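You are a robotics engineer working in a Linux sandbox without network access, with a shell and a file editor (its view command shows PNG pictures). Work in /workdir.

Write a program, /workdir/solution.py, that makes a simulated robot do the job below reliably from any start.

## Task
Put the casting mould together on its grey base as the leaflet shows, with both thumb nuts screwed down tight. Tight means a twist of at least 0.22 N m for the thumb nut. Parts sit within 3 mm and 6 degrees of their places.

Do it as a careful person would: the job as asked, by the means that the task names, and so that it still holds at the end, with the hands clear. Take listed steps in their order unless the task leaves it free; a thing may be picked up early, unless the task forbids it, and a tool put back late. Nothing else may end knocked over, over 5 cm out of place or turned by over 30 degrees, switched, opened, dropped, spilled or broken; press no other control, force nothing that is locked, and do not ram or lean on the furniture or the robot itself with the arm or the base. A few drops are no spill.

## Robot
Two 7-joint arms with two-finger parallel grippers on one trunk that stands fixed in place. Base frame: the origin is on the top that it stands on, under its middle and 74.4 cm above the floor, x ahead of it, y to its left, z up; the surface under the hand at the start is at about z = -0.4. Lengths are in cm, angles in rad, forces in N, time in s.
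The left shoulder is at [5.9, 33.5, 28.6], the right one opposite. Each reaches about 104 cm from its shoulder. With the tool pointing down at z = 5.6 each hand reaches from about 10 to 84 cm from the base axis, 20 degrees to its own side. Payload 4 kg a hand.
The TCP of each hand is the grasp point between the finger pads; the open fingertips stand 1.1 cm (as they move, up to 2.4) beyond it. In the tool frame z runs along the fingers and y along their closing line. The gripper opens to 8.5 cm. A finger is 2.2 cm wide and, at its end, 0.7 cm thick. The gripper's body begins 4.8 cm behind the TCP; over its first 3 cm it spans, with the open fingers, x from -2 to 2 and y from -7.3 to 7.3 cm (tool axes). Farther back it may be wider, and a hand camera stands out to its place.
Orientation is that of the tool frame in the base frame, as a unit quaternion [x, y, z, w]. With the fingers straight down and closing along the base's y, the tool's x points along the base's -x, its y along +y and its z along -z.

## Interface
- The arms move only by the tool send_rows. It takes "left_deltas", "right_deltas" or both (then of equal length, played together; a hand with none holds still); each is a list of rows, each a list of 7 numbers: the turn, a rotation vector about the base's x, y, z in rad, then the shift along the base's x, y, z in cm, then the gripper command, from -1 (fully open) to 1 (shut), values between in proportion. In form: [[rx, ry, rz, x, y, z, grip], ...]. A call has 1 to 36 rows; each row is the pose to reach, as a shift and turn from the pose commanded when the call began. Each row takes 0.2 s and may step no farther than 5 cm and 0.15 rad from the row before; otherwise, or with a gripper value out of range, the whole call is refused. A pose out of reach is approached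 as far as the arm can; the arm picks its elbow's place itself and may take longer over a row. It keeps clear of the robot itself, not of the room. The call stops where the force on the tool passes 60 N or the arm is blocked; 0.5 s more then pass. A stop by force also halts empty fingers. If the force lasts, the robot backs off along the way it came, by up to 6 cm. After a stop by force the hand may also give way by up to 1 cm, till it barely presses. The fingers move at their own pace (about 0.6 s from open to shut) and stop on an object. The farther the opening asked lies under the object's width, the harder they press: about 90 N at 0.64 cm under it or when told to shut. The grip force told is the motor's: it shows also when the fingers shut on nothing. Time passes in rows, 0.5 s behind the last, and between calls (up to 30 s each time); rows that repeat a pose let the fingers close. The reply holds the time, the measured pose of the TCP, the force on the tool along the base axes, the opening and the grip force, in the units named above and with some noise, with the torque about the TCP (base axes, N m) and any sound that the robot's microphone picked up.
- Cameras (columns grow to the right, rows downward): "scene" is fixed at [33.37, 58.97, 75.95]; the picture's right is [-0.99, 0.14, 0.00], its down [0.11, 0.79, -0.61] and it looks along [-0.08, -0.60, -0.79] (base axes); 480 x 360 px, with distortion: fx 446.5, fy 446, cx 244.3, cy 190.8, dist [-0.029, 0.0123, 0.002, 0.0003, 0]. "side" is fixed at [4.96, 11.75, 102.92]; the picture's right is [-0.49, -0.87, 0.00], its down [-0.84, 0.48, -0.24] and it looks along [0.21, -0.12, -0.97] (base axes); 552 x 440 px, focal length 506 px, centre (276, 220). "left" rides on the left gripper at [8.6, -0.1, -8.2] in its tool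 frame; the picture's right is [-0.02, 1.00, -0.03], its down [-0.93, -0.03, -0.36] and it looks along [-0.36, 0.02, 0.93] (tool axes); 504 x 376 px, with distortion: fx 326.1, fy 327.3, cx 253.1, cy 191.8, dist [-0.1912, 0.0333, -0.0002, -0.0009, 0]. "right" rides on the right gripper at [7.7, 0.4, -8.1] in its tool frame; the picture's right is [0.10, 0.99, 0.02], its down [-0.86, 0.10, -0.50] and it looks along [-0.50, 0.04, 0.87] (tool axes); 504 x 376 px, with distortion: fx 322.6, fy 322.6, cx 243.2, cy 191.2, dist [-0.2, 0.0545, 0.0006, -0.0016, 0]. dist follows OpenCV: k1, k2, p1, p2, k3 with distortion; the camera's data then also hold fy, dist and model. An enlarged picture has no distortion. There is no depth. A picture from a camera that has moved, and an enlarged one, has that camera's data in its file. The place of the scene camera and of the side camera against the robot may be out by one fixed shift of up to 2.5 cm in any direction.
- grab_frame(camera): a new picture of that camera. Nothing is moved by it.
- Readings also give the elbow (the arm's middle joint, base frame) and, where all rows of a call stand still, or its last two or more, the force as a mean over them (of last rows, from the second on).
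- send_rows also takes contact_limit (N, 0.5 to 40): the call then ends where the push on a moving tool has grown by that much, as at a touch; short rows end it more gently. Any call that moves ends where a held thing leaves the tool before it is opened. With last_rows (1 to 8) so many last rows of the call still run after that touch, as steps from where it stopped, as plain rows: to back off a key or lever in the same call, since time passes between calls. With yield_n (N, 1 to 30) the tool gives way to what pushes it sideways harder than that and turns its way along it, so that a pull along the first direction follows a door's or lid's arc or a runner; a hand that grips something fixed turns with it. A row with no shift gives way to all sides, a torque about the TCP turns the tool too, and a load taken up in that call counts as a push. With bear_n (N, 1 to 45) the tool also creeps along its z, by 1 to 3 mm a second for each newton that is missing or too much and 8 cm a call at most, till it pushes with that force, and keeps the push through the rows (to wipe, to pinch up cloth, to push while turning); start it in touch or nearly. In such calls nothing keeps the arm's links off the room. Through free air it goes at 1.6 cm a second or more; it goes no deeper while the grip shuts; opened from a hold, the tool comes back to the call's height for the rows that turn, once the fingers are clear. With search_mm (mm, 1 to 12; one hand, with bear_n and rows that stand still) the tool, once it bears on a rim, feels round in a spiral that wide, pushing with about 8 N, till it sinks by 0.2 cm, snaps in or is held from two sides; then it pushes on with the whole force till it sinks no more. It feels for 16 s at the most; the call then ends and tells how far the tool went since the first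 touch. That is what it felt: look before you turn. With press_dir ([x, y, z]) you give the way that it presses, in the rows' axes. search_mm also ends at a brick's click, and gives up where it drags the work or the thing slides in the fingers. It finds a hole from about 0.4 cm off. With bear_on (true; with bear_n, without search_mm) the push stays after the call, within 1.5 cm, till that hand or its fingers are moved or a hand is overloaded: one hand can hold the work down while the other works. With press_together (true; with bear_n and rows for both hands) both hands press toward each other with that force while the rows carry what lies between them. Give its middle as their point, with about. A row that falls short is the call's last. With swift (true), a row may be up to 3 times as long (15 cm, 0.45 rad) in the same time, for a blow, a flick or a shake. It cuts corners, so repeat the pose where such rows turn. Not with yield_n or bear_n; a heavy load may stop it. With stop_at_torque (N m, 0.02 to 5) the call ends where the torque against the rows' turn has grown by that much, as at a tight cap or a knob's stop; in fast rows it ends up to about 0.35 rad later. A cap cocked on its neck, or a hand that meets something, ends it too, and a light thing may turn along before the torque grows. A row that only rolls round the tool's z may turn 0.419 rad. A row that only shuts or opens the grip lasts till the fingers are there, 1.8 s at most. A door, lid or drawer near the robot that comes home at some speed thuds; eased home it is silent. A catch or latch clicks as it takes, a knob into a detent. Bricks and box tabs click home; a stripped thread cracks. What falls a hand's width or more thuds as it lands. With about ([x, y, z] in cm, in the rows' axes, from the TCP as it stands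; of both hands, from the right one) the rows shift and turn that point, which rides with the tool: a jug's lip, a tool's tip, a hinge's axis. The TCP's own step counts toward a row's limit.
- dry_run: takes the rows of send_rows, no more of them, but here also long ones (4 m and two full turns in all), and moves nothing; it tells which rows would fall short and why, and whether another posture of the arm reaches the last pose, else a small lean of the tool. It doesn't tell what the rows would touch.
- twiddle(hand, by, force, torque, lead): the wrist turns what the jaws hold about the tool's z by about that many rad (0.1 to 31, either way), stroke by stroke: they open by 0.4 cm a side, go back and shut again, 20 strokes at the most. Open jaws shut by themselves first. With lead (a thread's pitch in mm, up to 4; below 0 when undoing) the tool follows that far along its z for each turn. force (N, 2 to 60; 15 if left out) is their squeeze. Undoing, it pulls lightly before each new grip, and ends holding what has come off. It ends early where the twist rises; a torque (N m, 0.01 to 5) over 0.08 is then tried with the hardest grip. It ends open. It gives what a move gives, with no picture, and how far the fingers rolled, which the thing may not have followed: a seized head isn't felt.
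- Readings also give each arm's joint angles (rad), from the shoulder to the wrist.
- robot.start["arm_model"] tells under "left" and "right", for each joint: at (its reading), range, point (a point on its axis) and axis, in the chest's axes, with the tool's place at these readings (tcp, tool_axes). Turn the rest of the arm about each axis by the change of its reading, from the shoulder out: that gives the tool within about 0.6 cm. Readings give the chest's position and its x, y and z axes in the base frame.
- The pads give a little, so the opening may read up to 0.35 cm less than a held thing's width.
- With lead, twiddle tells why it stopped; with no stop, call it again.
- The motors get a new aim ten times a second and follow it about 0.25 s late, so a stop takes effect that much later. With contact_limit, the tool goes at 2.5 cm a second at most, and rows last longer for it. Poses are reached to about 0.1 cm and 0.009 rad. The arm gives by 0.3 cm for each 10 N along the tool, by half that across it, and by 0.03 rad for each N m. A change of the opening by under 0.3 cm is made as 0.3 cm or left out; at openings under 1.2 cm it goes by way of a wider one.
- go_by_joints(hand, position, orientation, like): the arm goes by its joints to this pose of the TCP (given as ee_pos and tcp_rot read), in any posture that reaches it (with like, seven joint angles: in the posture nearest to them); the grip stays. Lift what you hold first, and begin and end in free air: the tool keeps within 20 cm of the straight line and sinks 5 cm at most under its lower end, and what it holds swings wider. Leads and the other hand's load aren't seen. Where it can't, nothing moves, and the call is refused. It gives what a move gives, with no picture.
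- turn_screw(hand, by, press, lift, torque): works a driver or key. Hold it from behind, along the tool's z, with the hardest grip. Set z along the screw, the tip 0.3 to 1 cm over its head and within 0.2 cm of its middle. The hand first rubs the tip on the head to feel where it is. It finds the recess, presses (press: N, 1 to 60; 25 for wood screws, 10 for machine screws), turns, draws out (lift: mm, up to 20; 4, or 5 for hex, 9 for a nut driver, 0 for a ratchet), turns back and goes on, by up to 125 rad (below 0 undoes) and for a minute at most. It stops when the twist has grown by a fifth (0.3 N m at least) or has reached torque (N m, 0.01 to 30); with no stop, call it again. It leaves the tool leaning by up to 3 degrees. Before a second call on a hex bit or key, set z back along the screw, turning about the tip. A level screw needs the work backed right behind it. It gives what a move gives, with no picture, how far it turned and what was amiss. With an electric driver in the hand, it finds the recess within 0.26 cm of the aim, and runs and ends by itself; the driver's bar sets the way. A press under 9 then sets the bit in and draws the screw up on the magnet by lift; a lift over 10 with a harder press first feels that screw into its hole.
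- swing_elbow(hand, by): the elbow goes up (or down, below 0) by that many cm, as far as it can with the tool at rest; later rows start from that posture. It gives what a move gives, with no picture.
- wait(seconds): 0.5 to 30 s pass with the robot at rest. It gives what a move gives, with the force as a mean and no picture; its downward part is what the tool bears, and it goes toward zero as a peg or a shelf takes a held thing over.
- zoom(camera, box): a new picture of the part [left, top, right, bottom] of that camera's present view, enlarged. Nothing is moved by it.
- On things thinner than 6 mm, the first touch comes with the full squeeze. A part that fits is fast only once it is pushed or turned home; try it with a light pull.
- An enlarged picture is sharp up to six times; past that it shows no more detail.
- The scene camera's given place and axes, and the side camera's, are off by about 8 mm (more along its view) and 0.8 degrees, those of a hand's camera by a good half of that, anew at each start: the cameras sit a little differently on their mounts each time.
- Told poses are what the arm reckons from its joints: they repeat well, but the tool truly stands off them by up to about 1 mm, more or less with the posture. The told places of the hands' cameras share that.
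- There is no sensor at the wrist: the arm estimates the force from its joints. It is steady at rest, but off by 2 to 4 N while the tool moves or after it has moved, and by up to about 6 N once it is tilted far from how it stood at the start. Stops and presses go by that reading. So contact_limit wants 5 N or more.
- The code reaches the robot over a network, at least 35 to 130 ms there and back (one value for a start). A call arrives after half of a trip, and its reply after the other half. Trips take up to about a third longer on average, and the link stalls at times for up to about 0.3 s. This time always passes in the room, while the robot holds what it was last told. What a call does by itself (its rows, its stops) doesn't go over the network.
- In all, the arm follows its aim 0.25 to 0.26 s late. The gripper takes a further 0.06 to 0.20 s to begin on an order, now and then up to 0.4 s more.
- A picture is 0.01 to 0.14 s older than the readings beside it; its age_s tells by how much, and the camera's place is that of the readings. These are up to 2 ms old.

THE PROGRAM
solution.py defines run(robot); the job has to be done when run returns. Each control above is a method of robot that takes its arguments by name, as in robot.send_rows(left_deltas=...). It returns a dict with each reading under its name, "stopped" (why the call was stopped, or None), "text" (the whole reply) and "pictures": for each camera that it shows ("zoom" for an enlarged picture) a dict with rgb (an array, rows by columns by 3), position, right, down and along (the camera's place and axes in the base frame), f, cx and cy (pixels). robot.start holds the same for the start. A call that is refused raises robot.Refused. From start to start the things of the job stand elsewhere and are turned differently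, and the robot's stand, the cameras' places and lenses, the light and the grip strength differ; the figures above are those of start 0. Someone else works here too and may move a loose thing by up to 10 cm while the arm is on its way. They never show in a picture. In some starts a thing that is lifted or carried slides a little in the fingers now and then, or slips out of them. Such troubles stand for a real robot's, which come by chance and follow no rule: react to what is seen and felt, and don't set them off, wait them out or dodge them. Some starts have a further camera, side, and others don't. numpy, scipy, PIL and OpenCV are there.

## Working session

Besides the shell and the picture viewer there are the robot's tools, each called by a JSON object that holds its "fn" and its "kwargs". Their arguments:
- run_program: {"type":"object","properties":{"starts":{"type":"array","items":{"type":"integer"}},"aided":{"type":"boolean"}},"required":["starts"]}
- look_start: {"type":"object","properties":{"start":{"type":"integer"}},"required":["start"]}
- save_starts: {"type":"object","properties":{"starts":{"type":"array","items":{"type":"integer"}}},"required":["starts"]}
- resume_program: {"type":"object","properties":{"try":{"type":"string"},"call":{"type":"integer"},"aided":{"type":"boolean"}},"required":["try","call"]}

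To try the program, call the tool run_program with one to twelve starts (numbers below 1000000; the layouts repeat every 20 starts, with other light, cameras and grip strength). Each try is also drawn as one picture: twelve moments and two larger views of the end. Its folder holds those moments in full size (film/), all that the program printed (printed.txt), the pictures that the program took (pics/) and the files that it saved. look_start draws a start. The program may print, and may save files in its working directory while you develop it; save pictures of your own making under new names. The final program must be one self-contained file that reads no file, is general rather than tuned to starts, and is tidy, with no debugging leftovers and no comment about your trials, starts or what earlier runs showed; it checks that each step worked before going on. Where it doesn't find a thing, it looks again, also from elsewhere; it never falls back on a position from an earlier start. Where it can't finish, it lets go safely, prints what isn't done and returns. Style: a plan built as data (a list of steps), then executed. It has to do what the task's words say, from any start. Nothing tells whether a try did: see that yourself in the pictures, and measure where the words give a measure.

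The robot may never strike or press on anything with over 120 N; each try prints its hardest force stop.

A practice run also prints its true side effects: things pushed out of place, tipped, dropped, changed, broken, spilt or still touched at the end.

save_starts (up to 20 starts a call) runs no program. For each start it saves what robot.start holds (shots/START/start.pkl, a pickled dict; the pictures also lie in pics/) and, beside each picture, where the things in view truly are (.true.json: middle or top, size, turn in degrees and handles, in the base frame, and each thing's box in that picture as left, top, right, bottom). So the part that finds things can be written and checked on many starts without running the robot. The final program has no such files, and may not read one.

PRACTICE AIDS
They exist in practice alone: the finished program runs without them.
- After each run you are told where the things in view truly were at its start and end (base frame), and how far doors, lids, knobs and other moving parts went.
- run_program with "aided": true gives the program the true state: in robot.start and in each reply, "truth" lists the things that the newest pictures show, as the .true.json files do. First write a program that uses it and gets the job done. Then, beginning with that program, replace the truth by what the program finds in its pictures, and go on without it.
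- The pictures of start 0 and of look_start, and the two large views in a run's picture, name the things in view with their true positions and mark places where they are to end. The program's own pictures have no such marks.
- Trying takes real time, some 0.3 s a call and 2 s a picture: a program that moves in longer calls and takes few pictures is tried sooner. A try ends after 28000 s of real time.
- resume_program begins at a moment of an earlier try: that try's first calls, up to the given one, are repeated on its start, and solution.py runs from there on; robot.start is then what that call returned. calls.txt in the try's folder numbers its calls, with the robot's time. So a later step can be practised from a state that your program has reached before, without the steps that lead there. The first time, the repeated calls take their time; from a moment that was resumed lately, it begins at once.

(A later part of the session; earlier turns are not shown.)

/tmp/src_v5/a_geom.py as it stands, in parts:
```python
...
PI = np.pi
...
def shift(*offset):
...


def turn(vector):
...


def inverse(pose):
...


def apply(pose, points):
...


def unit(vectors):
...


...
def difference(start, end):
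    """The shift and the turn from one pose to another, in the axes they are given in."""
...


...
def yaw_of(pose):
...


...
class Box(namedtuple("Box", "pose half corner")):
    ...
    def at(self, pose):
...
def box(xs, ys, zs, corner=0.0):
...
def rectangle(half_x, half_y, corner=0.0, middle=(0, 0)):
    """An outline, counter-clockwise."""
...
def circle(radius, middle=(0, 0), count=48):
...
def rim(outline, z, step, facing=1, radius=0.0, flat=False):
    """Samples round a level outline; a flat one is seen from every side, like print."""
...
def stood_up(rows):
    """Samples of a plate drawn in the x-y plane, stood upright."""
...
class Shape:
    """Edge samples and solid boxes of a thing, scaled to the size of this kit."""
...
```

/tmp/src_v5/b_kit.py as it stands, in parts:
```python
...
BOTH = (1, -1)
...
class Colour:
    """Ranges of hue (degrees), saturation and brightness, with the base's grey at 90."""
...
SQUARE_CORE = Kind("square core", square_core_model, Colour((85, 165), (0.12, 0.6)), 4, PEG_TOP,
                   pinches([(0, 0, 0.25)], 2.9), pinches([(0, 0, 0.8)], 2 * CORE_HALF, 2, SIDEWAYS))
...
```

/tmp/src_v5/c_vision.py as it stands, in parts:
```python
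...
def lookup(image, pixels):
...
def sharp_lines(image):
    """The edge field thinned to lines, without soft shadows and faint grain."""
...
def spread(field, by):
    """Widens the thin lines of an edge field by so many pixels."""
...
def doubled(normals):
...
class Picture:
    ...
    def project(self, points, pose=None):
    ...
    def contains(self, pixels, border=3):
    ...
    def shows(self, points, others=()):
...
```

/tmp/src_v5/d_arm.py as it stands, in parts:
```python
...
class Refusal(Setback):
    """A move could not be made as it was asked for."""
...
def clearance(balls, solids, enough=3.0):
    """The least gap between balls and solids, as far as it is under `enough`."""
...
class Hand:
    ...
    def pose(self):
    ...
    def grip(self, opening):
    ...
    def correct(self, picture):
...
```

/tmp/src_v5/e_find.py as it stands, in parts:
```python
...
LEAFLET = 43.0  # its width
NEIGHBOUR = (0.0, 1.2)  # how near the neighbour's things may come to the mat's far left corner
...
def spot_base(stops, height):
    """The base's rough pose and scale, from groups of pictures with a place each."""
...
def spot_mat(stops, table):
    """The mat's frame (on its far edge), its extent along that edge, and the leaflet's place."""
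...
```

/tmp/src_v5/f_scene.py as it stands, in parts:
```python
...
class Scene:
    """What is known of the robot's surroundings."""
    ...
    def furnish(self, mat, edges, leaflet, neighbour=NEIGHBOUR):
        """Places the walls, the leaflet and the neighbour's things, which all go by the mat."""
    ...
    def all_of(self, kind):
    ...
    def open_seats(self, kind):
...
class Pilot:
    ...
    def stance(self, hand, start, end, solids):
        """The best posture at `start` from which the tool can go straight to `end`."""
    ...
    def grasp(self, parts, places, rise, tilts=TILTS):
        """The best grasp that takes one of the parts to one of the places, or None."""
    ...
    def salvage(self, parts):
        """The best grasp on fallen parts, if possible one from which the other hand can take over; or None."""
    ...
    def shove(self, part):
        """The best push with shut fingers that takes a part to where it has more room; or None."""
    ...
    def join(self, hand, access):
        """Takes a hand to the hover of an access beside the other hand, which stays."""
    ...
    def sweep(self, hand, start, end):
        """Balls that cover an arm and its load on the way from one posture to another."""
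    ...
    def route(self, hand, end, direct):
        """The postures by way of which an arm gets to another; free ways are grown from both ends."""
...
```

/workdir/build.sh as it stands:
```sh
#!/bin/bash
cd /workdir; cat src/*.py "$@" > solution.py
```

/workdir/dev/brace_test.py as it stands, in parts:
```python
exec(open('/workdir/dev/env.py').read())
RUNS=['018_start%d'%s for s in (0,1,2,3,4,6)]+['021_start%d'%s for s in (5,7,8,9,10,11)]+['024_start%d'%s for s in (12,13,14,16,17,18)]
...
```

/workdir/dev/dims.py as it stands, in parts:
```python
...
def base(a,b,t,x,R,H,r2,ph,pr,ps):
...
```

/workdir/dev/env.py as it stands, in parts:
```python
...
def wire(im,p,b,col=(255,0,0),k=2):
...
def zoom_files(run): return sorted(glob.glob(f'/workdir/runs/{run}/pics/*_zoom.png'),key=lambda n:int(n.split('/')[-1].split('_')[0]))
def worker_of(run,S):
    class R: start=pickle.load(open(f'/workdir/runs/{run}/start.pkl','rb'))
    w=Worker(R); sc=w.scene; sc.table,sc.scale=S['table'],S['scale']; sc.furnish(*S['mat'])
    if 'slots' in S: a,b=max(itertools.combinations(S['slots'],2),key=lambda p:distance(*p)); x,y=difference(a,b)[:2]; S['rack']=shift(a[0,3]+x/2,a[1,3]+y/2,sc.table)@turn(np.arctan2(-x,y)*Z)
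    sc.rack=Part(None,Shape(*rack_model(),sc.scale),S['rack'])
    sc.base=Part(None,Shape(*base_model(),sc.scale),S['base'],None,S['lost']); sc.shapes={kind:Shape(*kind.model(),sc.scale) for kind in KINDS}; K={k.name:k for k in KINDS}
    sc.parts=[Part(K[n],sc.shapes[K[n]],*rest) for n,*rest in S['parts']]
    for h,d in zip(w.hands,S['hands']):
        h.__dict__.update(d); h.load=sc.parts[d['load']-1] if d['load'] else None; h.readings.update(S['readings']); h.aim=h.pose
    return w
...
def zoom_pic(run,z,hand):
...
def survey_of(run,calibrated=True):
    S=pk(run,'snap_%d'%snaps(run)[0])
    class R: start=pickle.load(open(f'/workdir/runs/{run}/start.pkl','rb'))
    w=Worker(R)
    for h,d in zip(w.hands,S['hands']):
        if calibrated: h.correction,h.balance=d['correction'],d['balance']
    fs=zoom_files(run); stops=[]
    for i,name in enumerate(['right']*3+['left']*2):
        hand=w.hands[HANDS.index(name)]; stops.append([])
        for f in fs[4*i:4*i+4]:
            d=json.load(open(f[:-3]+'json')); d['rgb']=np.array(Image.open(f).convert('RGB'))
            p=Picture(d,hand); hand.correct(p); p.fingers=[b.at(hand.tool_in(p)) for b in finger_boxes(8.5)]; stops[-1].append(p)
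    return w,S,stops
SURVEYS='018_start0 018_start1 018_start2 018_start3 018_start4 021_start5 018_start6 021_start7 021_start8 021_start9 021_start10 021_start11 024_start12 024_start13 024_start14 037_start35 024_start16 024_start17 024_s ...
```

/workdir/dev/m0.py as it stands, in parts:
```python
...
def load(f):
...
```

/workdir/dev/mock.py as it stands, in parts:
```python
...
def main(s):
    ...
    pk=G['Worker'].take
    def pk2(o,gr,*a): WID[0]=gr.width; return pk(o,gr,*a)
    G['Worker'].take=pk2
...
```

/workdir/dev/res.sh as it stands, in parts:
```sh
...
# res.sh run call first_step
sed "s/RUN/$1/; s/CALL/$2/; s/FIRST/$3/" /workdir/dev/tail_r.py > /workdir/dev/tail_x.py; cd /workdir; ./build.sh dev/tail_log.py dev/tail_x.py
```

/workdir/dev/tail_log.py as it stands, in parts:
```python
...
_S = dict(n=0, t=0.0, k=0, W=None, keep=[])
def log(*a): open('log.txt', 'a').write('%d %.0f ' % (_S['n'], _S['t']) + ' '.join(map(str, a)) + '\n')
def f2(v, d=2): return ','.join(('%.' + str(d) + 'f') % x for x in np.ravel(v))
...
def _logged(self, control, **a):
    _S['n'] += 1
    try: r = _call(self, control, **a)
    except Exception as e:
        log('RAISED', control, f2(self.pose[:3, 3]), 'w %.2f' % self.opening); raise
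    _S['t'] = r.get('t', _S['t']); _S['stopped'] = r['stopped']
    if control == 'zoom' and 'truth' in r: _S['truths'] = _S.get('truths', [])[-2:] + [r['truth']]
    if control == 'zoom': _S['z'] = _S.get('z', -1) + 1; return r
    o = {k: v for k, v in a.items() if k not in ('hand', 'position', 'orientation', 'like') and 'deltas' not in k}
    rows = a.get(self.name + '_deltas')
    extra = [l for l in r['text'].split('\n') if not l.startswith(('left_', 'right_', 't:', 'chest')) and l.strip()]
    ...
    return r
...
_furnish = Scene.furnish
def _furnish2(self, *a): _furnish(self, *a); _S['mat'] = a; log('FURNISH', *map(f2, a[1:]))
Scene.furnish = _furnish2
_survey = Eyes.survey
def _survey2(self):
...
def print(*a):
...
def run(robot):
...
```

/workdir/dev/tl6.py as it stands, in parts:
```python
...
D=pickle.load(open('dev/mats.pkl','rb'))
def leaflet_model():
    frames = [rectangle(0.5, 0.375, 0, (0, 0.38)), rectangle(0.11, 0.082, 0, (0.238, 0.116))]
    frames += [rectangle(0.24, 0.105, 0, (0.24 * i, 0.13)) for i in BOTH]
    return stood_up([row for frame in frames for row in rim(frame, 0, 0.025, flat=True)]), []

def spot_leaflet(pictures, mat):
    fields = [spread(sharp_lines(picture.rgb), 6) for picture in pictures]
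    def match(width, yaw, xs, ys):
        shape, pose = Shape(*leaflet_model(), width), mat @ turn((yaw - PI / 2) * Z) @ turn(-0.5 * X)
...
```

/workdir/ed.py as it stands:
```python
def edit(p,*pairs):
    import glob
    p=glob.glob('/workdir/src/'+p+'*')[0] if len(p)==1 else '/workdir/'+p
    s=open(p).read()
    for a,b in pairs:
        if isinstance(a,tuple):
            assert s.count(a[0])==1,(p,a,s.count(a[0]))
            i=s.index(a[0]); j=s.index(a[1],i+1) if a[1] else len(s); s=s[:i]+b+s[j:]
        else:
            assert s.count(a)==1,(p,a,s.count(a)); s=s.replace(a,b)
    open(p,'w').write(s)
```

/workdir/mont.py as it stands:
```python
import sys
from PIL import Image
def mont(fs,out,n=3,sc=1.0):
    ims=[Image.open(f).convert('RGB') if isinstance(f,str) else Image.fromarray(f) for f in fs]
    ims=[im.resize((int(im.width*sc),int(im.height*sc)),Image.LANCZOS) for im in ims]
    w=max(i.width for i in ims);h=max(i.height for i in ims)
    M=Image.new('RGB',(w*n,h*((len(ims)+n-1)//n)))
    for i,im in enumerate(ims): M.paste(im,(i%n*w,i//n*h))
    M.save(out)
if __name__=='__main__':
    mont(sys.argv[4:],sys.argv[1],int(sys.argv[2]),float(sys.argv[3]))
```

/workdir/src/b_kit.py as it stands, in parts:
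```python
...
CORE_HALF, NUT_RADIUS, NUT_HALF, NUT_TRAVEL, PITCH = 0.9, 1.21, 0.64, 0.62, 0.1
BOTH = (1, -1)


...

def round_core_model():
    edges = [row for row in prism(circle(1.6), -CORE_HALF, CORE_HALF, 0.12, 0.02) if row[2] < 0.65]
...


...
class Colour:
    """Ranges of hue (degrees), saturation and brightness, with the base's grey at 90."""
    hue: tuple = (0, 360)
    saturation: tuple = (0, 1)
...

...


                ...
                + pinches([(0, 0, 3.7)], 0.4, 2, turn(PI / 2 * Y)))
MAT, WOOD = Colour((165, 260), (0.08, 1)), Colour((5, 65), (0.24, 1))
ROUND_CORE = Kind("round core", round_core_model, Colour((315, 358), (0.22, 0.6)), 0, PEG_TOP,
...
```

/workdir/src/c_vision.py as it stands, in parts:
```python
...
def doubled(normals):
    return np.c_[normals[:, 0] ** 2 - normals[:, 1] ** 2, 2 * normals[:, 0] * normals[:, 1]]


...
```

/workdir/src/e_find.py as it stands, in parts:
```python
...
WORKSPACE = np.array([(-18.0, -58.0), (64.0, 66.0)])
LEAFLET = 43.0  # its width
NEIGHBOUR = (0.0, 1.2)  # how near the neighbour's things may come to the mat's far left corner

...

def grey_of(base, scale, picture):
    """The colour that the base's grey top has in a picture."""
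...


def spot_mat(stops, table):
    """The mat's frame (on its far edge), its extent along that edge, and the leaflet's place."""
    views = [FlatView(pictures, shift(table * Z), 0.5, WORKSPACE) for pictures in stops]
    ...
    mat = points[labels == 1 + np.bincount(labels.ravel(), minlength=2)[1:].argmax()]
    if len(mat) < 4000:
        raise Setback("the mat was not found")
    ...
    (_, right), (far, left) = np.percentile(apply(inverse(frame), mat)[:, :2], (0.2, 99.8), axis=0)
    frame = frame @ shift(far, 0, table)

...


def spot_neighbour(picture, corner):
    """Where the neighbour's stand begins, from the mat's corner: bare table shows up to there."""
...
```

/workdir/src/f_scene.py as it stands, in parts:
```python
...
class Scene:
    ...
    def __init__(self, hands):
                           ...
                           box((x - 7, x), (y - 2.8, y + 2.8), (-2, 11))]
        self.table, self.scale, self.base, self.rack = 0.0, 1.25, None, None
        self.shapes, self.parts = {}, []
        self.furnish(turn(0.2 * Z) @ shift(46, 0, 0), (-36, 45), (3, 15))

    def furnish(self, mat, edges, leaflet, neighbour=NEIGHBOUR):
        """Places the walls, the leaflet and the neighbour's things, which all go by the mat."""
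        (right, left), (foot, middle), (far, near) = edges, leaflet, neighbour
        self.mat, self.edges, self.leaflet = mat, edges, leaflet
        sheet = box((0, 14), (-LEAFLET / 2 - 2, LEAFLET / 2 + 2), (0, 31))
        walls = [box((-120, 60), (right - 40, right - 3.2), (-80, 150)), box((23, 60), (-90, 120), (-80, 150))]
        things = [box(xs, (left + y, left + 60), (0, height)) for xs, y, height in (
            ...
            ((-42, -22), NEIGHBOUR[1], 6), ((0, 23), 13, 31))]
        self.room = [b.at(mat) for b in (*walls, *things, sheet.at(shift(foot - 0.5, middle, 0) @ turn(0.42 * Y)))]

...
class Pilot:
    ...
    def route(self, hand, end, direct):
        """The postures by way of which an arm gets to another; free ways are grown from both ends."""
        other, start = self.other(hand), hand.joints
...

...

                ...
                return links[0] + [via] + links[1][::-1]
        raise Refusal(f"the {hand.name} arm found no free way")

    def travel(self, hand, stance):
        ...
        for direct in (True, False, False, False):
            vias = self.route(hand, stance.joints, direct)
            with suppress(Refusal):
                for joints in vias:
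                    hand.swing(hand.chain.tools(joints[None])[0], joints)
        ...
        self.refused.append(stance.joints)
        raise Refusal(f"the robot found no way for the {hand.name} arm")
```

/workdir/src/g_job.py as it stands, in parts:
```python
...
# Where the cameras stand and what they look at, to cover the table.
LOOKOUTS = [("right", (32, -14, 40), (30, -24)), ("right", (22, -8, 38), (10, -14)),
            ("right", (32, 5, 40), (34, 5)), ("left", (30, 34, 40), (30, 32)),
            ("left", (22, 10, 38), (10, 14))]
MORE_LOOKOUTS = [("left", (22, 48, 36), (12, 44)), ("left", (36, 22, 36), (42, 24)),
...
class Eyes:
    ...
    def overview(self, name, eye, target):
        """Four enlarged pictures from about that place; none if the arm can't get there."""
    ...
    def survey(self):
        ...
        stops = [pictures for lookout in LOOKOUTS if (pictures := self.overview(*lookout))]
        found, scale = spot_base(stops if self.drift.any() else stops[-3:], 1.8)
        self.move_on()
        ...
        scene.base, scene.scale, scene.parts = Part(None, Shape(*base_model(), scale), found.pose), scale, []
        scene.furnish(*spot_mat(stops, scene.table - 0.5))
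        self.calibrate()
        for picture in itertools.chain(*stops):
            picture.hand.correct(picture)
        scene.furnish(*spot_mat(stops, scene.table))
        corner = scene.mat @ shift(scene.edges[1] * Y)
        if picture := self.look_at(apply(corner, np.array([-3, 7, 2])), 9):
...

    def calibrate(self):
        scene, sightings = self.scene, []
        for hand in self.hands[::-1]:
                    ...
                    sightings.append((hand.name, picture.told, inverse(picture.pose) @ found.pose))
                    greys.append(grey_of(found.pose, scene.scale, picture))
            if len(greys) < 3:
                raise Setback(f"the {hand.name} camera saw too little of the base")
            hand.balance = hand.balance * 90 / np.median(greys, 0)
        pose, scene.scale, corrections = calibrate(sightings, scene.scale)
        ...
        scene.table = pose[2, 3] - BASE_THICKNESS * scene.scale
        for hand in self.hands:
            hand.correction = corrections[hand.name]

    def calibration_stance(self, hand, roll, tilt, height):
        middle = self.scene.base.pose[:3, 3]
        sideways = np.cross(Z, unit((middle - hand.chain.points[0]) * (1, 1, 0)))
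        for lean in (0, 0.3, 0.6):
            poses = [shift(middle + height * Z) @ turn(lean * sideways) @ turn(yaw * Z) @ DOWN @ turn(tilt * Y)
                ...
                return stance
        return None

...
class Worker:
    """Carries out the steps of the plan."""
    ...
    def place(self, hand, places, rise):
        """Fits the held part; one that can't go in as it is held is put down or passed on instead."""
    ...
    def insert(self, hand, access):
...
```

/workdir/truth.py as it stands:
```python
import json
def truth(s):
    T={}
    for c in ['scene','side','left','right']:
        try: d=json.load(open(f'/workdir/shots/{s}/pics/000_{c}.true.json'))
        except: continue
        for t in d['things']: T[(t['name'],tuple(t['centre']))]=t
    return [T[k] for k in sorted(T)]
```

View /workdir/v/lf.png

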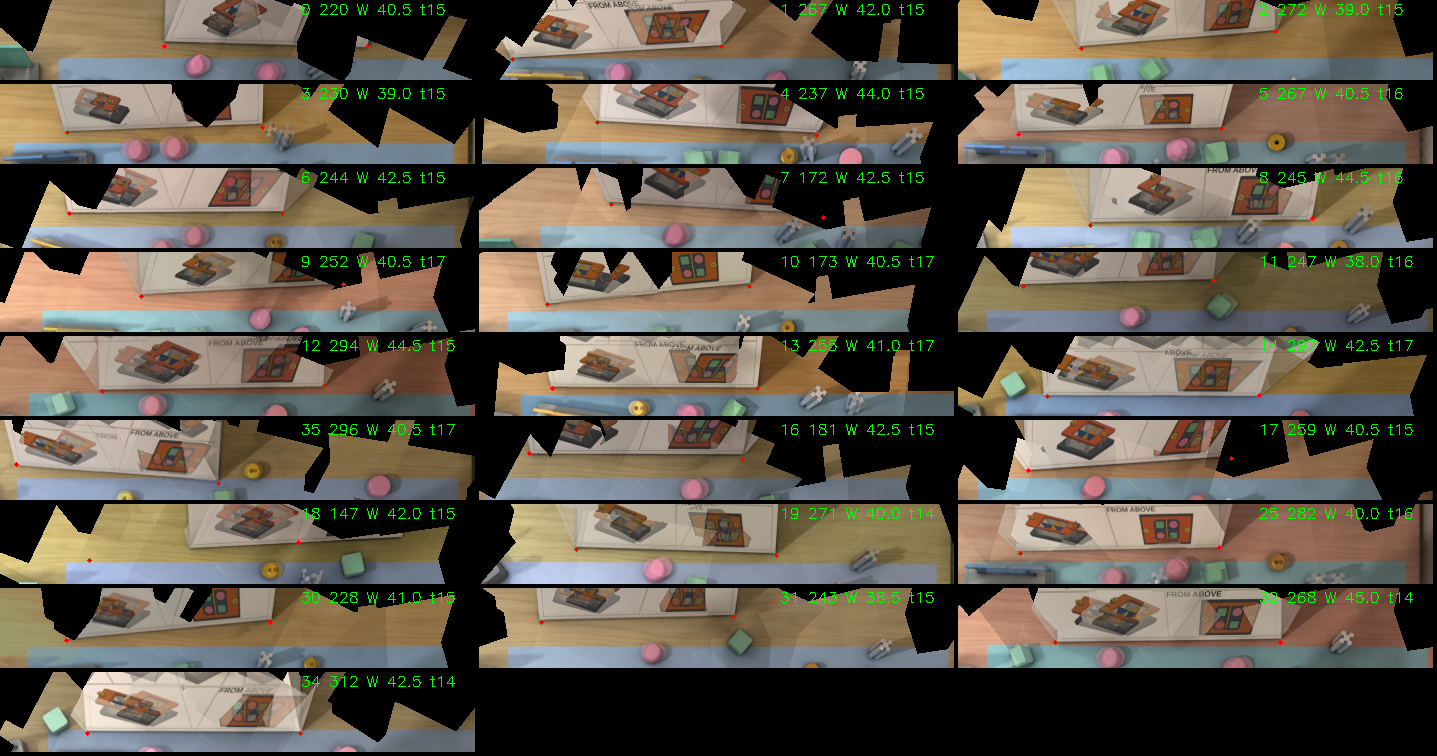

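```bash
cd /workdir && cat > /tmp/e1.py <<'E'
from ed import edit
edit('b',
 ('''def round_core_model():''','''def leaflet_model():
    """The leaflet's outline and its lowest panels, in shares of its width."""
    frames = [rectangle(0.5, 0.375, 0, (0, 0.38)), rectangle(0.11, 0.082, 0, (0.238, 0.116))]
    frames += [rectangle(0.24, 0.105, 0, (0.24 * i, 0.13)) for i in BOTH]
    return stood_up([row for frame in frames for row in rim(frame, 0, 0.035, flat=True)]), []


def round_core_model():'''),
 ('Colour((165, 260), (0.08, 1))','Colour((160, 275), (0.08, 1))'))
edit('e',
 ('LEAFLET = 43.0  # its width\n','LEAFLET_LEAN = turn(-PI / 2 * Z) @ turn(-0.5 * X)\n'),
 (('def grey_of','def spot_mat'),'''def grey_of(base, scale, pictures):
    """The colour that the base's grey top has in pictures."""
    points = apply(base, np.c_[circle(6.1 * scale), np.zeros(48)])
    colours = [lookup(picture.rgb, picture.project(points)[None])[0][picture.shows(points)] for picture in pictures]
    return np.median(np.vstack([np.full(3, GREY), *colours]), 0)


'''),
 ('''"""The mat's frame (on its far edge), its extent along that edge, and the leaflet's place."""''','''"""The mat's frame (on its far edge) and its extent along that edge."""'''),
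 ('if len(mat) < 4000:','if len(mat) < 4000 or np.ptp(mat[:, 1]) < 75:'),
 (('    frame = frame @ shift(far, 0, table)','def spot_neighbour'),'''    return frame @ shift(far, 0, table), (right, left)


def spot_leaflet(pictures, mat):
    """The pose of the leaflet that stands behind the mat, in the mat's frame, and its width."""
    fields = [spread(sharp_lines(picture.rgb), 6) for picture in pictures]

    def match(width, yaw, xs, ys):
        edges = Shape(*leaflet_model(), width).edges(mat @ turn(yaw * Z) @ LEAFLET_LEAN)
        places = np.array([(x, y, 0) for x in xs for y in ys])
        points, scores = edges[:, :3] + apply(turn((yaw + yaw_of(mat)) * Z), places)[:, None], 0
        for picture, field in zip(pictures, fields):
            pixels = picture.project(points)
            along = doubled(unit(picture.project(points + 0.1 * edges[:, 3:6]) - pixels))
            scores = scores - (((lookup(field, pixels) * along).sum(2) + 0.3) * picture.contains(pixels)).sum(1)
        return scores.max(), width, yaw, *places[scores.argmax(), :2]

    _, _, yaw, x, _ = max(match(42, yaw, np.arange(-3, 10, 0.5), np.arange(-20, 35, 1.5))
                          for yaw in np.arange(-0.18, 0.19, 0.03))
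    _, width, _, x, y = max(match(width, yaw, (x - 0.3, x, x + 0.3), np.arange(-20, 35, 0.3))
                            for width in np.arange(37, 48, 0.5))
    return turn(yaw * Z) @ shift(x, y, 0), width


'''))
edit('c',('''    return np.c_[normals[:, 0] ** 2 - normals[:, 1] ** 2, 2 * normals[:, 0] * normals[:, 1]]''',
'''    x, y = normals[..., 0], normals[..., 1]
    return np.stack([x * x - y * y, 2 * x * y], -1)'''))
edit('b',('BOTH = (1, -1)\n','GREY = 90.0  # the brightness that the base is given in all pictures\nBOTH = (1, -1)\n'),
 ('''saturation and brightness, with the base's grey at 90."""''','''saturation and brightness."""'''))
edit('f',
 ('''        self.furnish(turn(0.2 * Z) @ shift(46, 0, 0), (-36, 45), (3, 15))
''','''        # Till the room has been seen, it is taken to be narrow.
        self.furnish(turn(0.2 * Z) @ shift(46, 0, 0), (-39, 45), (shift(0, 10, 0) @ turn(-0.1 * Z), 80))
        self.room.append(box((-120, 6), (-90, -42), (-80, 150)))
'''),
 ('(foot, middle), (far, near)','(foot, width), (far, near)'),
 ('''        sheet = box((0, 14), (-LEAFLET / 2 - 2, LEAFLET / 2 + 2), (0, 31))
''','''        sheet = box((-0.3, 14), (-width / 2 - 1, width / 2 + 1), (0, 0.76 * min(width, 45)))
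'''),
 ('sheet.at(shift(foot - 0.5, middle, 0) @ turn(0.42 * Y))','sheet.at(foot @ turn(0.44 * Y))'),
 ('''            vias = self.route(hand, stance.joints, direct)
            with suppress(Refusal):
                for joints in vias:''','''            if (vias := self.route(hand, stance.joints, direct)) is None:
                break
            with suppress(Refusal):
                for joints in vias:'''),
 ('''        raise Refusal(f"the robot found no way for the {hand.name} arm")''','''        raise Refusal(f"no way was found for the {hand.name} arm")'''),
 ('''        raise Refusal(f"the {hand.name} arm found no free way")''','        return None'),
 ('gets to another; free ways are grown from both ends.','gets to another, or None; free ways are grown from both ends.'),
)
edit('g',
 ('''LOOKOUTS = [("right", (32, -14, 40), (30, -24)), ("right", (22, -8, 38), (10, -14)),
            ("right", (32, 5, 40), (34, 5)), ("left", (30, 34, 40), (30, 32)),
            ("left", (22, 10, 38), (10, 14))]''','''LOOKOUTS = [("right", (30, -10, 40), (44, -12)), ("right", (32, -14, 40), (30, -24)),
            ("right", (22, -8, 38), (10, -14)), ("right", (32, 5, 40), (34, 5)),
            ("left", (30, 34, 40), (32, 32)), ("left", (22, 10, 38), (10, 14))]'''),
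 ('''        scene.furnish(*spot_mat(stops, scene.table - 0.5))
        self.calibrate()
        for picture in itertools.chain(*stops):
            picture.hand.correct(picture)
        scene.furnish(*spot_mat(stops, scene.table))
''','''        for hand in self.hands:
            hand.balance *= GREY / grey_of(found.pose, scale, [p for p in itertools.chain(*stops) if p.hand is hand])
        with suppress(Setback):
            self.spot_room(stops)
        self.calibrate()
        self.spot_room(stops)
'''),
 ('''    def calibrate(self):
''','''    def spot_room(self, stops):
        pictures = list(itertools.chain(*stops))
        for picture in pictures:
            picture.hand.correct(picture)
        mat, edges = spot_mat(stops, self.scene.table)
        self.scene.furnish(mat, edges, spot_leaflet(pictures, mat))

    def calibrate(self):
'''),
 ('grey_of(found.pose, scene.scale, picture))','grey_of(found.pose, scene.scale, [picture]))'),
 ('hand.balance = hand.balance * 90 / np.median(greys, 0)','hand.balance *= GREY / np.median(greys, 0)'),
)
E
PYTHONPATH=. python3 /tmp/e1.py; grep -n "table" runs/03[7]_start*/log.txt | grep "SPOT pouring" | sed 's/\[.*\]//' | cut -c1-100; grep -h "SPOT pouring" runs/0{18,21,24}_start*/log.txt | sed 's/.*table//' | cut -c1-6 | sort -n | tr '\n' ' '
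```

```text
runs/037_start19/log.txt:58:129 236 SPOT pouring collar  k 1.2356 table -0.58 cpu 1.3
runs/037_start19/log.txt:67:134 252 SPOT pouring collar  k 1.2356 table -0.58 cpu 0.5
runs/037_start19/log.txt:73:139 258 SPOT pouring collar  k 1.2356 table -0.58 cpu 0.6
runs/037_start25/log.txt:28:55 91 SPOT pouring collar  k 1.3324 table -0.18 cpu 4.4
runs/037_start30/log.txt:32:57 98 SPOT pouring collar  k 1.2013 table -0.14 cpu 3.8
runs/037_start31/log.txt:27:55 90 SPOT pouring collar  k 1.1553 table -0.52 cpu 3.5
runs/037_start32/log.txt:28:55 89 SPOT pouring collar  k 1.2676 table -0.35 cpu 4.1
runs/037_start34/log.txt:26:54 86 SPOT pouring collar  k 1.2616 table -0.25 cpu 3.5
runs/037_start35/log.txt:28:55 91 SPOT pouring collar  k 1.2610 table -0.76 cpu 3.7
 -0.92  -0.86  -0.82  -0.74  -0.69  -0.67  -0.55  -0.55  -0.55  -0.55  -0.54  -0.48  -0.42  -0.41  -0.27  -0.25  -0.23  -0.07  -0.04  -0.01  0.01  
```

```bash
cd /workdir && cat > /tmp/e2.py <<'E'
from ed import edit
edit('f',('self.rack = 0.0, 1.25','self.rack = -0.4, 1.25'))
edit('g',('stops[-3:], 1.8)','stops[-3:], scene.table + 2.2)'))
edit('dev/tail_log.py',("def _furnish2(self, *a): _furnish(self, *a); _S['mat'] = a; log('FURNISH', *map(f2, a[1:]))",
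"""def _furnish2(self, *a):
    if np.isscalar(a[2][0]): a = (*a[:2], (shift(*a[2], 0), 43), *a[3:])
    _furnish(self, *a); _S['mat'] = a; log('FURNISH', f2(a[1], 1), 'leaflet', f2(a[2][0][:2, 3], 1), '%.2f' % yaw_of(a[2][0]), a[2][1], *map(f2, a[3:]))"""),
("    _S['n'] += 1\n    try: r = _call","    _S['n'] += 1\n    if _S['t'] > 3600 + _S.setdefault('t0', _S['t']): raise RuntimeError('cap')\n    try: r = _call"))
edit('dev/env.py',("sc.furnish(*S['mat'])","a=S['mat']; sc.furnish(*a[:2],(shift(*a[2],0),43) if np.isscalar(a[2][0]) else a[2],*a[3:])"),
("['right']*3+['left']*2","['right']*(3+(int(run[:3])>37))+['left']*2"))
E
PYTHONPATH=. python3 /tmp/e2.py; tail -qn1 runs/037_start*/log.txt
cat > dev/t27.py <<'E'
import sys; sys.path.insert(0,'dev')
from env import *
from multiprocessing import Pool
D=pickle.load(open('dev/mats.pkl','rb'))
def one(s):
    class R: start=pickle.load(open(f'shots/{s}/start.pkl','rb'))
    w=Worker(R); P=w.pilot; out=[]
    real=Scene(w.hands); mat,edges,lf=D[SURVEYS[s%20]]; real.furnish(mat,edges,(shift(lf[0],17 if s%20==17 else lf[1],0),44))
    for h in w.hands:
        def swing(goal,q,h=h):
            out.append('%.0f'%clearance(P.sweep(h,h.joints,q),real.room,9)); T=goal
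            h.readings[h.name+'_joint angles']=q; h.readings[h.name+'_ee_pos']=T[:3,3]; h.readings[h.name+'_tcp_rot']=Rotation.from_matrix(T[:3,:3]).as_quat()
        h.swing=swing; h.picture=lambda *a:1
    out.append('[%.0f]'%min(clearance(P.sweep(h,h.joints,h.joints),real.room,9) for h in w.hands))
    for l in LOOKOUTS:
        try: out.append('|' if w.eyes.overview(*l) else 'NONE|')
        except Refusal: out.append('FAIL|')
    return '%d '%s+' '.join(out)
with Pool(2) as p: print('\n'.join(p.map(one,range(40))))
E
python3 dev/t27.py
```

```text
1709 9200 END cpu 5671
734 1610 END cpu 164
73 138 END cpu 59
862 2267 END cpu 366
897 1828 END cpu 150
850 1760 END cpu 186
196 816 END cpu 524
708 1779 END cpu 272
0 [9] 9 | 9 | 9 | 9 | 9 | 9 9 |
1 [3] 5 | 7 | 7 | 7 | 3 | 4 9 |
2 [9] 9 | 9 | 9 | 9 | 9 | 9 9 |
3 [8] 7 | 6 | 6 | 6 | 9 | 3 9 |
4 [3] 3 | 9 | 9 | 7 9 | 7 | 9 9 |
5 [6] 6 | 7 | 7 | 8 | 9 | 1 9 |
6 [1] 1 | 7 | 7 | 7 | 9 | 3 9 |
7 [0] 0 | 9 | 9 | 9 | 7 | 9 9 |
8 [9] 9 | 9 | 9 | 9 9 | 9 | 9 9 |
9 [7] 7 | 9 | 9 | 7 9 | 8 | 8 9 |
10 [1] 9 | 9 | 9 | 9 | 1 | 5 9 |
11 [-1] -1 | 9 | 9 | 9 9 | 9 | 6 9 |
12 [6] 7 | 9 | 9 | 9 | 6 | 6 9 |
13 [4] 4 | 9 | 9 | 9 9 | 9 | 9 9 |
14 [4] 8 | 9 | 9 | 9 | 4 | 9 9 |
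15 [3] 6 | 8 | 8 | 9 | 3 | 3 9 |
16 [1] 1 | 5 | 6 | 9 7 | 9 | 1 9 |
17 [6] 6 | 9 | 9 | 9 | 9 | 4 9 |
18 [9] 9 | 9 | 9 | 9 | 9 | 9 9 |
19 [7] 7 | 9 9 | 9 | 9 | 9 | 4 9 |
20 [5] 5 | 9 | 9 | 9 | 9 | 9 9 |
21 [4] 4 | 7 | 7 | 7 | 7 | 4 9 |
22 [9] 9 | 9 | 9 | 9 9 | 9 | 9 9 |
23 [2] 7 | 6 | 6 | 7 | 2 | 3 9 |
24 [1] 1 | 9 | 9 | 9 9 | 8 | 9 9 |
25 [-1] 5 | 7 | 7 | 8 | -1 | 1 9 |
26 [2] 2 | 6 | 6 | 9 7 | 9 | 3 9 |
27 [1] 1 | 9 | 9 | 9 9 | 9 | 9 9 |
28 [9] 9 | 9 | 9 | 9 | 9 | 9 9 |
29 [2] 2 | 9 | 9 | 8 9 | 8 | 8 9 |
30 [6] 9 | 9 | 9 | 9 | 6 | 5 9 |
31 [-0] -0 | 9 | 9 | 9 9 | 9 | 6 9 |
32 [1] 1 | 9 | 9 | 9 | 5 | 6 9 |
33 [2] 5 | 9 | 9 | 9 | 2 | 9 9 |
34 [8] 8 | 9 | 9 | 9 | 9 | 9 9 |
35 [5] 8 | 7 | 7 | 9 | 5 | 3 9 |
36 [2] 2 | 5 | 6 | 7 | 9 | 1 9 |
37 [9] 9 | 9 | 9 | 9 9 | 9 | 4 9 |
38 [6] 9 | 9 | 9 | 9 | 6 | 9 9 |
39 [7] 9 7 | 9 | 9 | 9 | 9 | 4 9 |
```

```bash
cd /workdir && sed -i 's/> 3600 + /> 4500 + /' dev/tail_log.py && cat > dev/t19.py <<'E'
import sys; sys.path.insert(0,'dev')
from env import *
from multiprocessing import Pool
D=pickle.load(open('dev/mats.pkl','rb'))
def one(run):
    w,S,stops=survey_of(run,False); mat,edges,lf=D[run]; e=w.eyes; t=time.time()
    found,scale=spot_base(stops[-3:],1.8)
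    for hand in w.hands: hand.balance *= GREY / grey_of(found.pose, scale, [p for p in itertools.chain(*stops) if p.hand is hand])
    e.spot_room(stops); sc=w.scene
    return '%s base %.2f bal %s dedge %s dmat %s lf %s %.2f %.1f old %.0f t %.0f'%(run[9:],found.support,' '.join('%.2f'%np.ptp(h.balance/d['balance']) for h,d in zip(w.hands,S['hands'])),np.subtract(sc.edges,edges).round(1),difference(mat,sc.mat)[[0,5]].round(2),sc.leaflet[0][:2,3].round(1),yaw_of(sc.leaflet[0]),sc.leaflet[1],lf[1],time.time()-t)
with Pool(2) as p: print('\n'.join(p.map(one,SURVEYS)))
E
python3 dev/t19.py
```

```text
0 base 0.99 bal 0.00 0.01 dedge [ 0.4 -0.2] dmat [0.32 0.01] lf [ 2.7 -3.9] -0.03 40.0 old -4 t 20
1 base 0.98 bal 0.01 0.01 dedge [0.  0.1] dmat [0.23 0.02] lf [ 1.4 21.5] 0.03 42.0 old 23 t 22
2 base 0.96 bal 0.02 0.01 dedge [1.3 0.3] dmat [0.06 0.  ] lf [3.8 6.2] 0.09 39.0 old 7 t 22
3 base 0.97 bal 0.00 0.00 dedge [0.2 0.1] dmat [ 0.28 -0.  ] lf [ 2.9 17.7] 0.06 39.5 old 19 t 22
4 base 0.97 bal 0.03 0.01 dedge [-0.6  0.1] dmat [-0.29  0.01] lf [3.  4.1] -0.06 44.0 old 4 t 20
5 base 0.95 bal 0.01 0.01 dedge [-1.  -0.1] dmat [ 0.41 -0.01] lf [ 2.5 17.6] 0.03 40.5 old 17 t 22
6 base 0.98 bal 0.01 0.01 dedge [-0.7  0.7] dmat [-0.06  0.01] lf [ 3.  14.5] 0.00 43.0 old 13 t 22
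7 base 0.94 bal 0.00 0.02 dedge [ 1.2 -0.1] dmat [0.24 0.  ] lf [3.4 2.6] -0.06 43.0 old 4 t 22
8 base 0.95 bal 0.03 0.01 dedge [-0.3 -0.5] dmat [-0.23  0.01] lf [0.7 0.7] 0.00 44.0 old 3 t 22
9 base 0.98 bal 0.00 0.02 dedge [ 0.2 -0.4] dmat [-0.02 -0.01] lf [4.2 2.3] 0.03 39.5 old 2 t 21
10 base 0.97 bal 0.01 0.01 dedge [-0.5  0.1] dmat [ 0.6 -0. ] lf [ 3.5 16.4] 0.09 40.5 old 17 t 23
11 base 0.98 bal 0.01 0.03 dedge [0.5 0.5] dmat [0. 0.] lf [ 5.7 18.6] 0.03 38.0 old 19 t 22
12 base 0.98 bal 0.01 0.02 dedge [0.  0.5] dmat [0.5 0. ] lf [0.3 7.6] 0.03 43.5 old 8 t 22
13 base 0.98 bal 0.02 0.02 dedge [-0.1  0.4] dmat [0.19 0.01] lf [ 1.2 14.8] -0.03 40.5 old 15 t 22
14 base 0.99 bal 0.03 0.02 dedge [-0.3 -1.5] dmat [0.08 0.  ] lf [-0.3 10.9] 0.00 42.5 old 9 t 23
35 base 0.98 bal 0.01 0.01 dedge [ 0.5 -0.5] dmat [-0.11  0.  ] lf [ 0.9 26.2] -0.06 39.5 old 27 t 22
16 base 0.98 bal 0.02 0.01 dedge [-0.4  0.4] dmat [-0.01  0.  ] lf [ 4.3 18.5] -0.06 42.5 old 18 t 22
17 base 0.98 bal 0.05 0.01 dedge [-1.3 -0.2] dmat [0.11 0.  ] lf [ 2.9 15.9] 0.06 41.0 old 29 t 22
18 base 0.97 bal 0.01 0.01 dedge [ 0.2 -0.7] dmat [0.08 0.  ] lf [ 3.3 -9.4] 0.03 42.0 old -9 t 21
19 base 0.96 bal 0.00 0.02 dedge [ 0.4 -0.4] dmat [-0.1  0. ] lf [ 2.1 10.8] -0.03 39.5 old 11 t 22
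25 base 0.96 bal 0.01 0.02 dedge [-0.8 -0. ] dmat [0.17 0.  ] lf [ 2.5 17.2] 0.00 41.0 old 18 t 21
30 base 0.95 bal 0.01 0.02 dedge [-0.8 -0. ] dmat [-0.34  0.  ] lf [ 3.3 16.4] 0.09 41.0 old 17 t 22
31 base 1.00 bal 0.01 0.00 dedge [ 0.5 -0.5] dmat [0. 0.] lf [ 5.8 18.4] 0.00 38.0 old 18 t 21
32 base 0.97 bal 0.00 0.02 dedge [0. 0.] dmat [0. 0.] lf [1.2 8.2] 0.00 45.0 old 6 t 21
34 base 0.99 bal 0.01 0.01 dedge [-0.1 -0.1] dmat [0.15 0.  ] lf [-0.3 10.9] 0.00 42.5 old 12 t 21
```

```bash
cd /workdir && cat > dev/relay.py <<'E'
import sys; sys.path.insert(0,'dev')
from env import *
from multiprocessing import Pool
def one(i):
    run=SURVEYS[i]; w,S,stops=survey_of(run); w.scene.table=S['table']; w.eyes.spot_room(stops); sc=w.scene
    nuts=[p[1][:2,3] for p in S['parts'] if p[0]=='thumb nut' and not p[3]]
    nb=S['mat'][3:] 
    pickle.dump(dict(mat=(sc.mat,sc.edges,sc.leaflet,*nb),nuts=nuts),open(f'dev/layouts/{i}.pkl','wb')); return i,len(nuts),np.round(nb,1).tolist()
with Pool(2) as p: print(p.map(one,range(20)))
E
python3 dev/relay.py; ./build.sh dev/tail_log.py; (python3 dev/mock.py 34 0 1 2 3 4 5 6 7 8 > /tmp/m1.txt 2>&1 & python3 dev/mock.py 19 9 10 11 12 13 15 16 17 18 > /tmp/m2.txt 2>&1; wait); cat /tmp/m1.txt /tmp/m2.txt | grep -v "^The mould" | cut -c1-260
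```

```text
[(0, 2, []), (1, 2, []), (2, 2, []), (3, 2, []), (4, 2, []), (5, 2, []), (6, 2, []), (7, 2, []), (8, 2, []), (9, 2, []), (10, 2, []), (11, 2, []), (12, 2, []), (13, 2, []), (14, 2, []), (15, 2, [[-0.2, 3.8]]), (16, 2, []), (17, 2, []), (18, 2, []), (19, 0, [[-0.2, 1.2]])]
Still running in the background as job /tmp/bash_jobs.1000/04fb903a5b85 (pid 11407).
```

```bash
cd /workdir; sleep 60; cat /tmp/m1.txt /tmp/m2.txt | grep -v "^The mould" | cut -c1-260; grep -h FURNISH runs/037_start*/log.txt | grep -v "^0 0" | awk 'NF>5'; ls -d runs/*start19 runs/*start39
```

```text
set the square cores on their pegs: a square core can't be reached
set the square cores on their pegs: no square core was found
Not done: set the square cores on their pegs; set the round cores on their pegs; stand the posts in their sockets; slide the walls into the posts; hang the blue divider in the walls; cross it with the yellow divider; lay the collar over the studs; start the th
34 robot 174s cpu 57s seated 1 r15:1.9 GNONE GNONE SNONE
tighten the first nut: the fingers did not come to rest on the base
Not done: tighten the first nut; tighten the second nut; try that the first nut still holds; see that both nuts are down on the collar; take the hands clear
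0 robot 987s cpu 60s seated 17 r0:1.1 r15:2.3 r0:0.9 r0:1.2 r0:1.1 l0:1.1 r15:2.0 r30:2.5 r0:1.2 r0:1.3 r0:1.7 r0:1.8 l0:0.8 l0:1.0 l0:2.1 r0:0.1 r0:0.7
1 robot 918s cpu 36s seated 17 r0:0.7 r15:2.3 r0:0.7 r15:1.9 r0:0.9 r0:0.9 r0:1.6 l30:2.4 r15:1.5 r15:1.9 r15:2.3 l30:3.6 l0:2.3 l0:1.5 l0:2.3 l0:0.6 r0:0.2
2 robot 933s cpu 34s seated 17 r0:0.9 l0:0.9 r0:0.8 l0:1.6 l0:0.9 r0:0.9 r15:1.2 r15:1.5 r0:0.7 r0:0.8 r0:1.5 r0:1.7 l0:0.8 l0:1.4 l0:2.1 r0:0.2 GNONE l15:1.9 l0:0.1
3 robot 940s cpu 39s seated 17 r0:0.5 r0:0.6 r0:0.8 l0:1.7 r0:0.6 r0:0.5 r0:0.7 l15:1.4 r15:1.8 r15:2.2 l0:2.3 l30:3.5 l0:1.4 l0:2.0 r0:1.9 r0:1.9 GNONE l0:0.2 r0:0.5
tighten the first nut: the fingers did not come to rest on the base
Not done: tighten the first nut; tighten the second nut; try that the first nut still holds; see that both nuts are down on the collar; take the hands clear
4 robot 1317s cpu 70s seated 17 l0:0.5 r0:0.5 r0:0.4 r15:1.6 r0:0.5 l0:0.5 r0:0.5 r0:1.1 r0:0.3 r0:0.2 r0:0.9 r0:1.5 l0:0.5 r0:0.9 r0:2.0 l0:0.2 GNONE r30:2.6 r0:1.0
tighten the first nut: the fingers did not come to rest on the base
Not done: tighten the first nut; tighten the second nut; try that the first nut still holds; see that both nuts are down on the collar; take the hands clear
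5 robot 1006s cpu 68s seated 17 r0:0.4 r45:4.4 r0:0.3 r0:0.4 l0:0.5 r0:0.7 r0:0.8 r30:4.0 r15:1.2 r15:1.3 r15:1.5 r15:3.6 l0:0.9 l0:1.2 l0:2.2 l0:0.5 r0:1.3
6 robot 935s cpu 41s seated 17 r0:0.8 r0:0.9 r0:0.7 r0:1.0 r0:0.8 r0:1.0 r15:1.3 l45:4.0 r15:1.9 r15:2.0 l0:2.1 l15:2.9 l0:1.8 l0:1.0 r0:2.3 l0:0.2 r0:0.2
7 robot 1243s cpu 46s seated 17 r0:0.7 r0:0.8 l0:0.5 l0:0.5 r0:0.6 r0:0.6 r0:0.7 l30:3.2 r0:0.5 r0:0.3 r0:1.0 r0:1.3 l0:0.6 l0:0.3 r0:2.0 l0:1.8 GNONE r15:1.1 r0:0.5
8 robot 923s cpu 36s seated 17 l0:0.4 r0:0.4 r0:0.4 l30:3.0 l0:0.4 r0:0.5 r15:1.5 l15:2.2 r0:0.3 r0:0.2 r0:0.8 r0:1.2 l0:0.3 l0:0.2 r0:2.2 l0:0.2 r0:0.2
start the thumb nuts on the studs: no thumb nut was found
Not done: start the thumb nuts on the studs; run both nuts down to the collar; draw both nuts snug; tighten the first nut; tighten the second nut; try that the first nut still holds; see that both nuts are down on the collar; take the hands clear
19 robot 470s cpu 15s seated 15 r0:0.7 r0:1.0 r0:0.7 l0:0.8 l0:0.8 r0:0.9 r0:1.1 r45:2.8 l0:0.6 r0:1.2 l0:1.5 r15:1.8 l0:0.7 l0:0.6 l0:2.0
9 robot 1257s cpu 42s seated 17 r0:1.0 r0:1.0 r0:0.8 r0:0.9 r0:0.9 r0:1.0 r0:1.1 r30:4.6 r0:1.4 r0:1.6 r15:2.0 r30:3.4 r15:1.9 l0:1.7 r15:2.5 l0:1.1 GNONE l0:0.9 r0:0.2
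tighten the first nut: the fingers did not come to rest on the base
Not done: tighten the first nut; tighten the second nut; try that the first nut still holds; see that both nuts are down on the collar; take the hands clear
10 robot 1013s cpu 97s seated 17 r0:0.8 r15:2.3 r0:1.0 r15:2.1 r0:0.9 r0:1.0 r15:1.3 r45:6.3 r15:1.7 r15:1.6 r15:2.0 r15:3.3 r30:2.5 r15:2.3 r15:2.5 r0:0.2 r0:0.9
tighten the first nut: the fingers did not come to rest on the base
Not done: tighten the first nut; tighten the second nut; try that the first nut still holds; see that both nuts are down on the collar; take the hands clear
11 robot 1132s cpu 70s seated 17 r0:1.0 r30:4.6 r0:0.9 r0:0.9 r0:1.0 r0:1.1 r0:1.3 r15:2.1 r15:1.7 r15:1.8 r15:2.3 l30:4.5 l0:1.9 l0:1.2 l0:2.4 r0:0.1 GNONE r30:1.9 r0:0.2
12 robot 1259s cpu 42s seated 17 l0:1.4 l15:2.1 r0:0.6 r0:0.6 r0:0.7 r0:0.8 r15:1.4 r30:2.5 r0:0.8 r0:1.0 r30:3.0 GNONE l45:5.8 r15:3.7 r0:1.3 l0:1.5 l0:2.3 r0:0.2 r0:0.8
tighten the first nut: the fingers did not come to rest on the base
Not done: tighten the first nut; tighten the second nut; try that the first nut still holds; see that both nuts are down on the collar; take the hands clear
13 robot 1306s cpu 70s seated 17 r0:0.7 r0:0.8 r0:0.5 r0:0.6 r0:0.7 r0:0.7 r0:0.8 r0:1.5 r15:1.0 r15:1.4 r30:3.9 l45:7.7 r15:1.6 l0:1.6 r0:2.4 l0:0.8 r0:1.2
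15 robot 1227s cpu 39s seated 17 r0:0.6 r0:0.7 r0:1.0 l15:3.0 l0:0.8 r0:1.1 r15:1.1 r30:2.8 r15:1.1 r15:1.6 r30:3.5 l45:5.7 l0:1.6 r15:1.7 r15:2.5 l0:0.4 r0:0.1
16 robot 942s cpu 39s seated 17 r0:0.7 l0:3.6 r0:0.6 r0:0.6 r0:0.7 l0:1.2 l15:1.2 r30:3.7 r15:1.3 r15:1.5 r15:1.8 l30:3.0 l0:1.1 l0:1.3 l0:1.9 r0:0.1 GNONE l15:1.2 r0:0.3
tighten the first nut: the fingers did not come to rest on the base
Not done: tighten the first nut; tighten the second nut; try that the first nut still holds; see that both nuts are down on the collar; take the hands clear
17 robot 1026s cpu 92s seated 17 r0:0.9 r0:2.2 r0:0.7 r0:0.8 r0:0.8 l15:1.2 r15:1.8 r0:2.6 r0:1.3 r0:1.4 r15:1.7 l30:4.0 r0:1.5 l0:1.2 l0:2.2 l0:0.2 r0:0.2
tighten the first nut: the fingers did not come to rest on the base
Not done: tighten the first nut; tighten the second nut; try that the first nut still holds; see that both nuts are down on the collar; take the hands clear
18 robot 1340s cpu 75s seated 17 r0:0.8 r0:1.1 r0:0.6 l15:3.8 l0:0.7 l0:0.7 l15:1.3 r30:2.8 r0:0.5 r0:0.4 r0:1.1 r15:1.8 l0:0.7 r0:1.0 r15:2.9 l0:0.1 GNONE r15:1.4 r0:0.5
129 236 FURNISH -21.70,46.17 3.00,9.30 -0.20,1.20
55 91 FURNISH -39.06,47.70 3.00,17.94 -3.80,2.60
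57 98 FURNISH -43.32,42.97 3.50,16.68 -4.20,3.40
55 90 FURNISH -43.50,44.00 5.50,18.50 -3.60,2.00
55 89 FURNISH -43.50,44.00 1.00,6.50 -3.40,2.00
54 86 FURNISH -47.27,38.54 1.00,11.73 -1.60,4.80
55 91 FURNISH -41.09,46.06 1.00,26.91 -0.20,3.80
runs/037_start19ls: cannot access 'runs/*start39': No such file or directory
```

```bash
cd /workdir; sed -i "s/def pk2(o,gr,\*a): WID\[0\]=gr.width; return pk(o,gr,\*a)/def pk2(o,gr,*a): WID[0]=gr.width; pk(o,gr,*a); WID[0]=0/" dev/mock.py; cat > dev/t34.py <<'E'
import sys; sys.path.insert(0,'dev')
from env import *
run='037_start34'
w0,S,stops=survey_of(run); w0.scene.table=S['table']; w0.eyes.spot_room(stops); s0=w0.scene
L=pickle.load(open('dev/layouts/14.pkl','rb')); L['mat']=(s0.mat,s0.edges,s0.leaflet,S['mat'][3]); pickle.dump(L,open('dev/layouts/14.pkl','wb'))
w=worker_of(run,S); sc=w.scene
part=max(sc.all_of(SQUARE_CORE),key=lambda p:p.pose[1,3]); print((inverse(sc.mat)@part.pose)[:3,3],s0.edges)
for nb in (S['mat'][3],NEIGHBOUR):
  for dy in (0,0.5,1,2):
    sc.furnish(s0.mat,s0.edges,(shift(0,dy,0)@s0.leaflet[0],s0.leaflet[1]),nb)
    g=w.pilot.grasp([part],[sc.base.pose@s for s in sc.open_seats(SQUARE_CORE)],2.5)
    print(nb,dy,g and (g.hand.name,round(g.cost,1),round(np.degrees(np.arccos(-g.grip[2,2])))), bool(w.pilot.salvage([part])), bool(w.pilot.shove(part)))
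E
python3 dev/t34.py
```

```text
[ 1.685 38.388  1.117] (np.float64(-47.26905069362654), np.float64(38.52917367403133))
(np.float64(-1.5999999999999943), np.float64(4.79999999999999)) 0 None False True
(np.float64(-1.5999999999999943), np.float64(4.79999999999999)) 0.5 None False False
(np.float64(-1.5999999999999943), np.float64(4.79999999999999)) 1 None False False
(np.float64(-1.5999999999999943), np.float64(4.79999999999999)) 2 None False False
(0.0, 1.2) 0 None False False
(0.0, 1.2) 0.5 None False False
(0.0, 1.2) 1 None False False
(0.0, 1.2) 2 None False False
```

```bash
cd /workdir; cat >> dev/t34.py <<'E'
sc.furnish(s0.mat,s0.edges,s0.leaflet,S['mat'][3])
fs=zoom_files(run); print(len(fs))
ims=[]
for z,h in ((12,0),(13,0),(14,0),(15,0),(31,0),(32,0)):
    p=zoom_pic(run,z,w.hands[h]); im=np.ascontiguousarray(p.raw.copy())
    for b in sc.room[2:]: wire(im,p,b,k=1)
    ims.append(im)
Image.fromarray(np.vstack([np.hstack(ims[:3]),np.hstack(ims[3:])])).save('v/a.png')
E
python3 dev/t34.py | tail -1; grep -a "GRASP square" runs/024_start14/log.txt; ls runs/037_start34/*.png | head
```

```text
107
52 83 GRASP square core right cost 1.85 (0.39) tilt 15 w 3.7 from 12.6,4.4,0.9 cpu 0.8
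76 152 GRASP square core none cpu 0.5
76 152 GRASP square core none cpu 0.5
90 212 GRASP square core none cpu 0.4
90 212 GRASP square core none cpu 0.4
100 274 GRASP square core none cpu 0.4
100 274 GRASP square core none cpu 0.4
110 337 GRASP square core none cpu 0.5
110 337 GRASP square core none cpu 0.5
120 405 GRASP square core none cpu 0.5
120 405 GRASP square core none cpu 0.5
130 472 GRASP square core none cpu 0.4
130 472 GRASP square core none cpu 0.4
140 536 GRASP square core none cpu 0.4
140 536 GRASP square core none cpu 0.4
150 600 GRASP square core none cpu 0.5
150 600 GRASP square core none cpu 0.5
161 664 GRASP square core none cpu 0.4
161 664 GRASP square core none cpu 0.4
171 725 GRASP square core none cpu 0.5
171 725 GRASP square core none cpu 0.5
181 789 GRASP square core none cpu 0.5
181 789 GRASP square core none cpu 0.5
191 855 GRASP square core none cpu 0.5
191 855 GRASP square core none cpu 0.5
runs/037_start34/film.png
```

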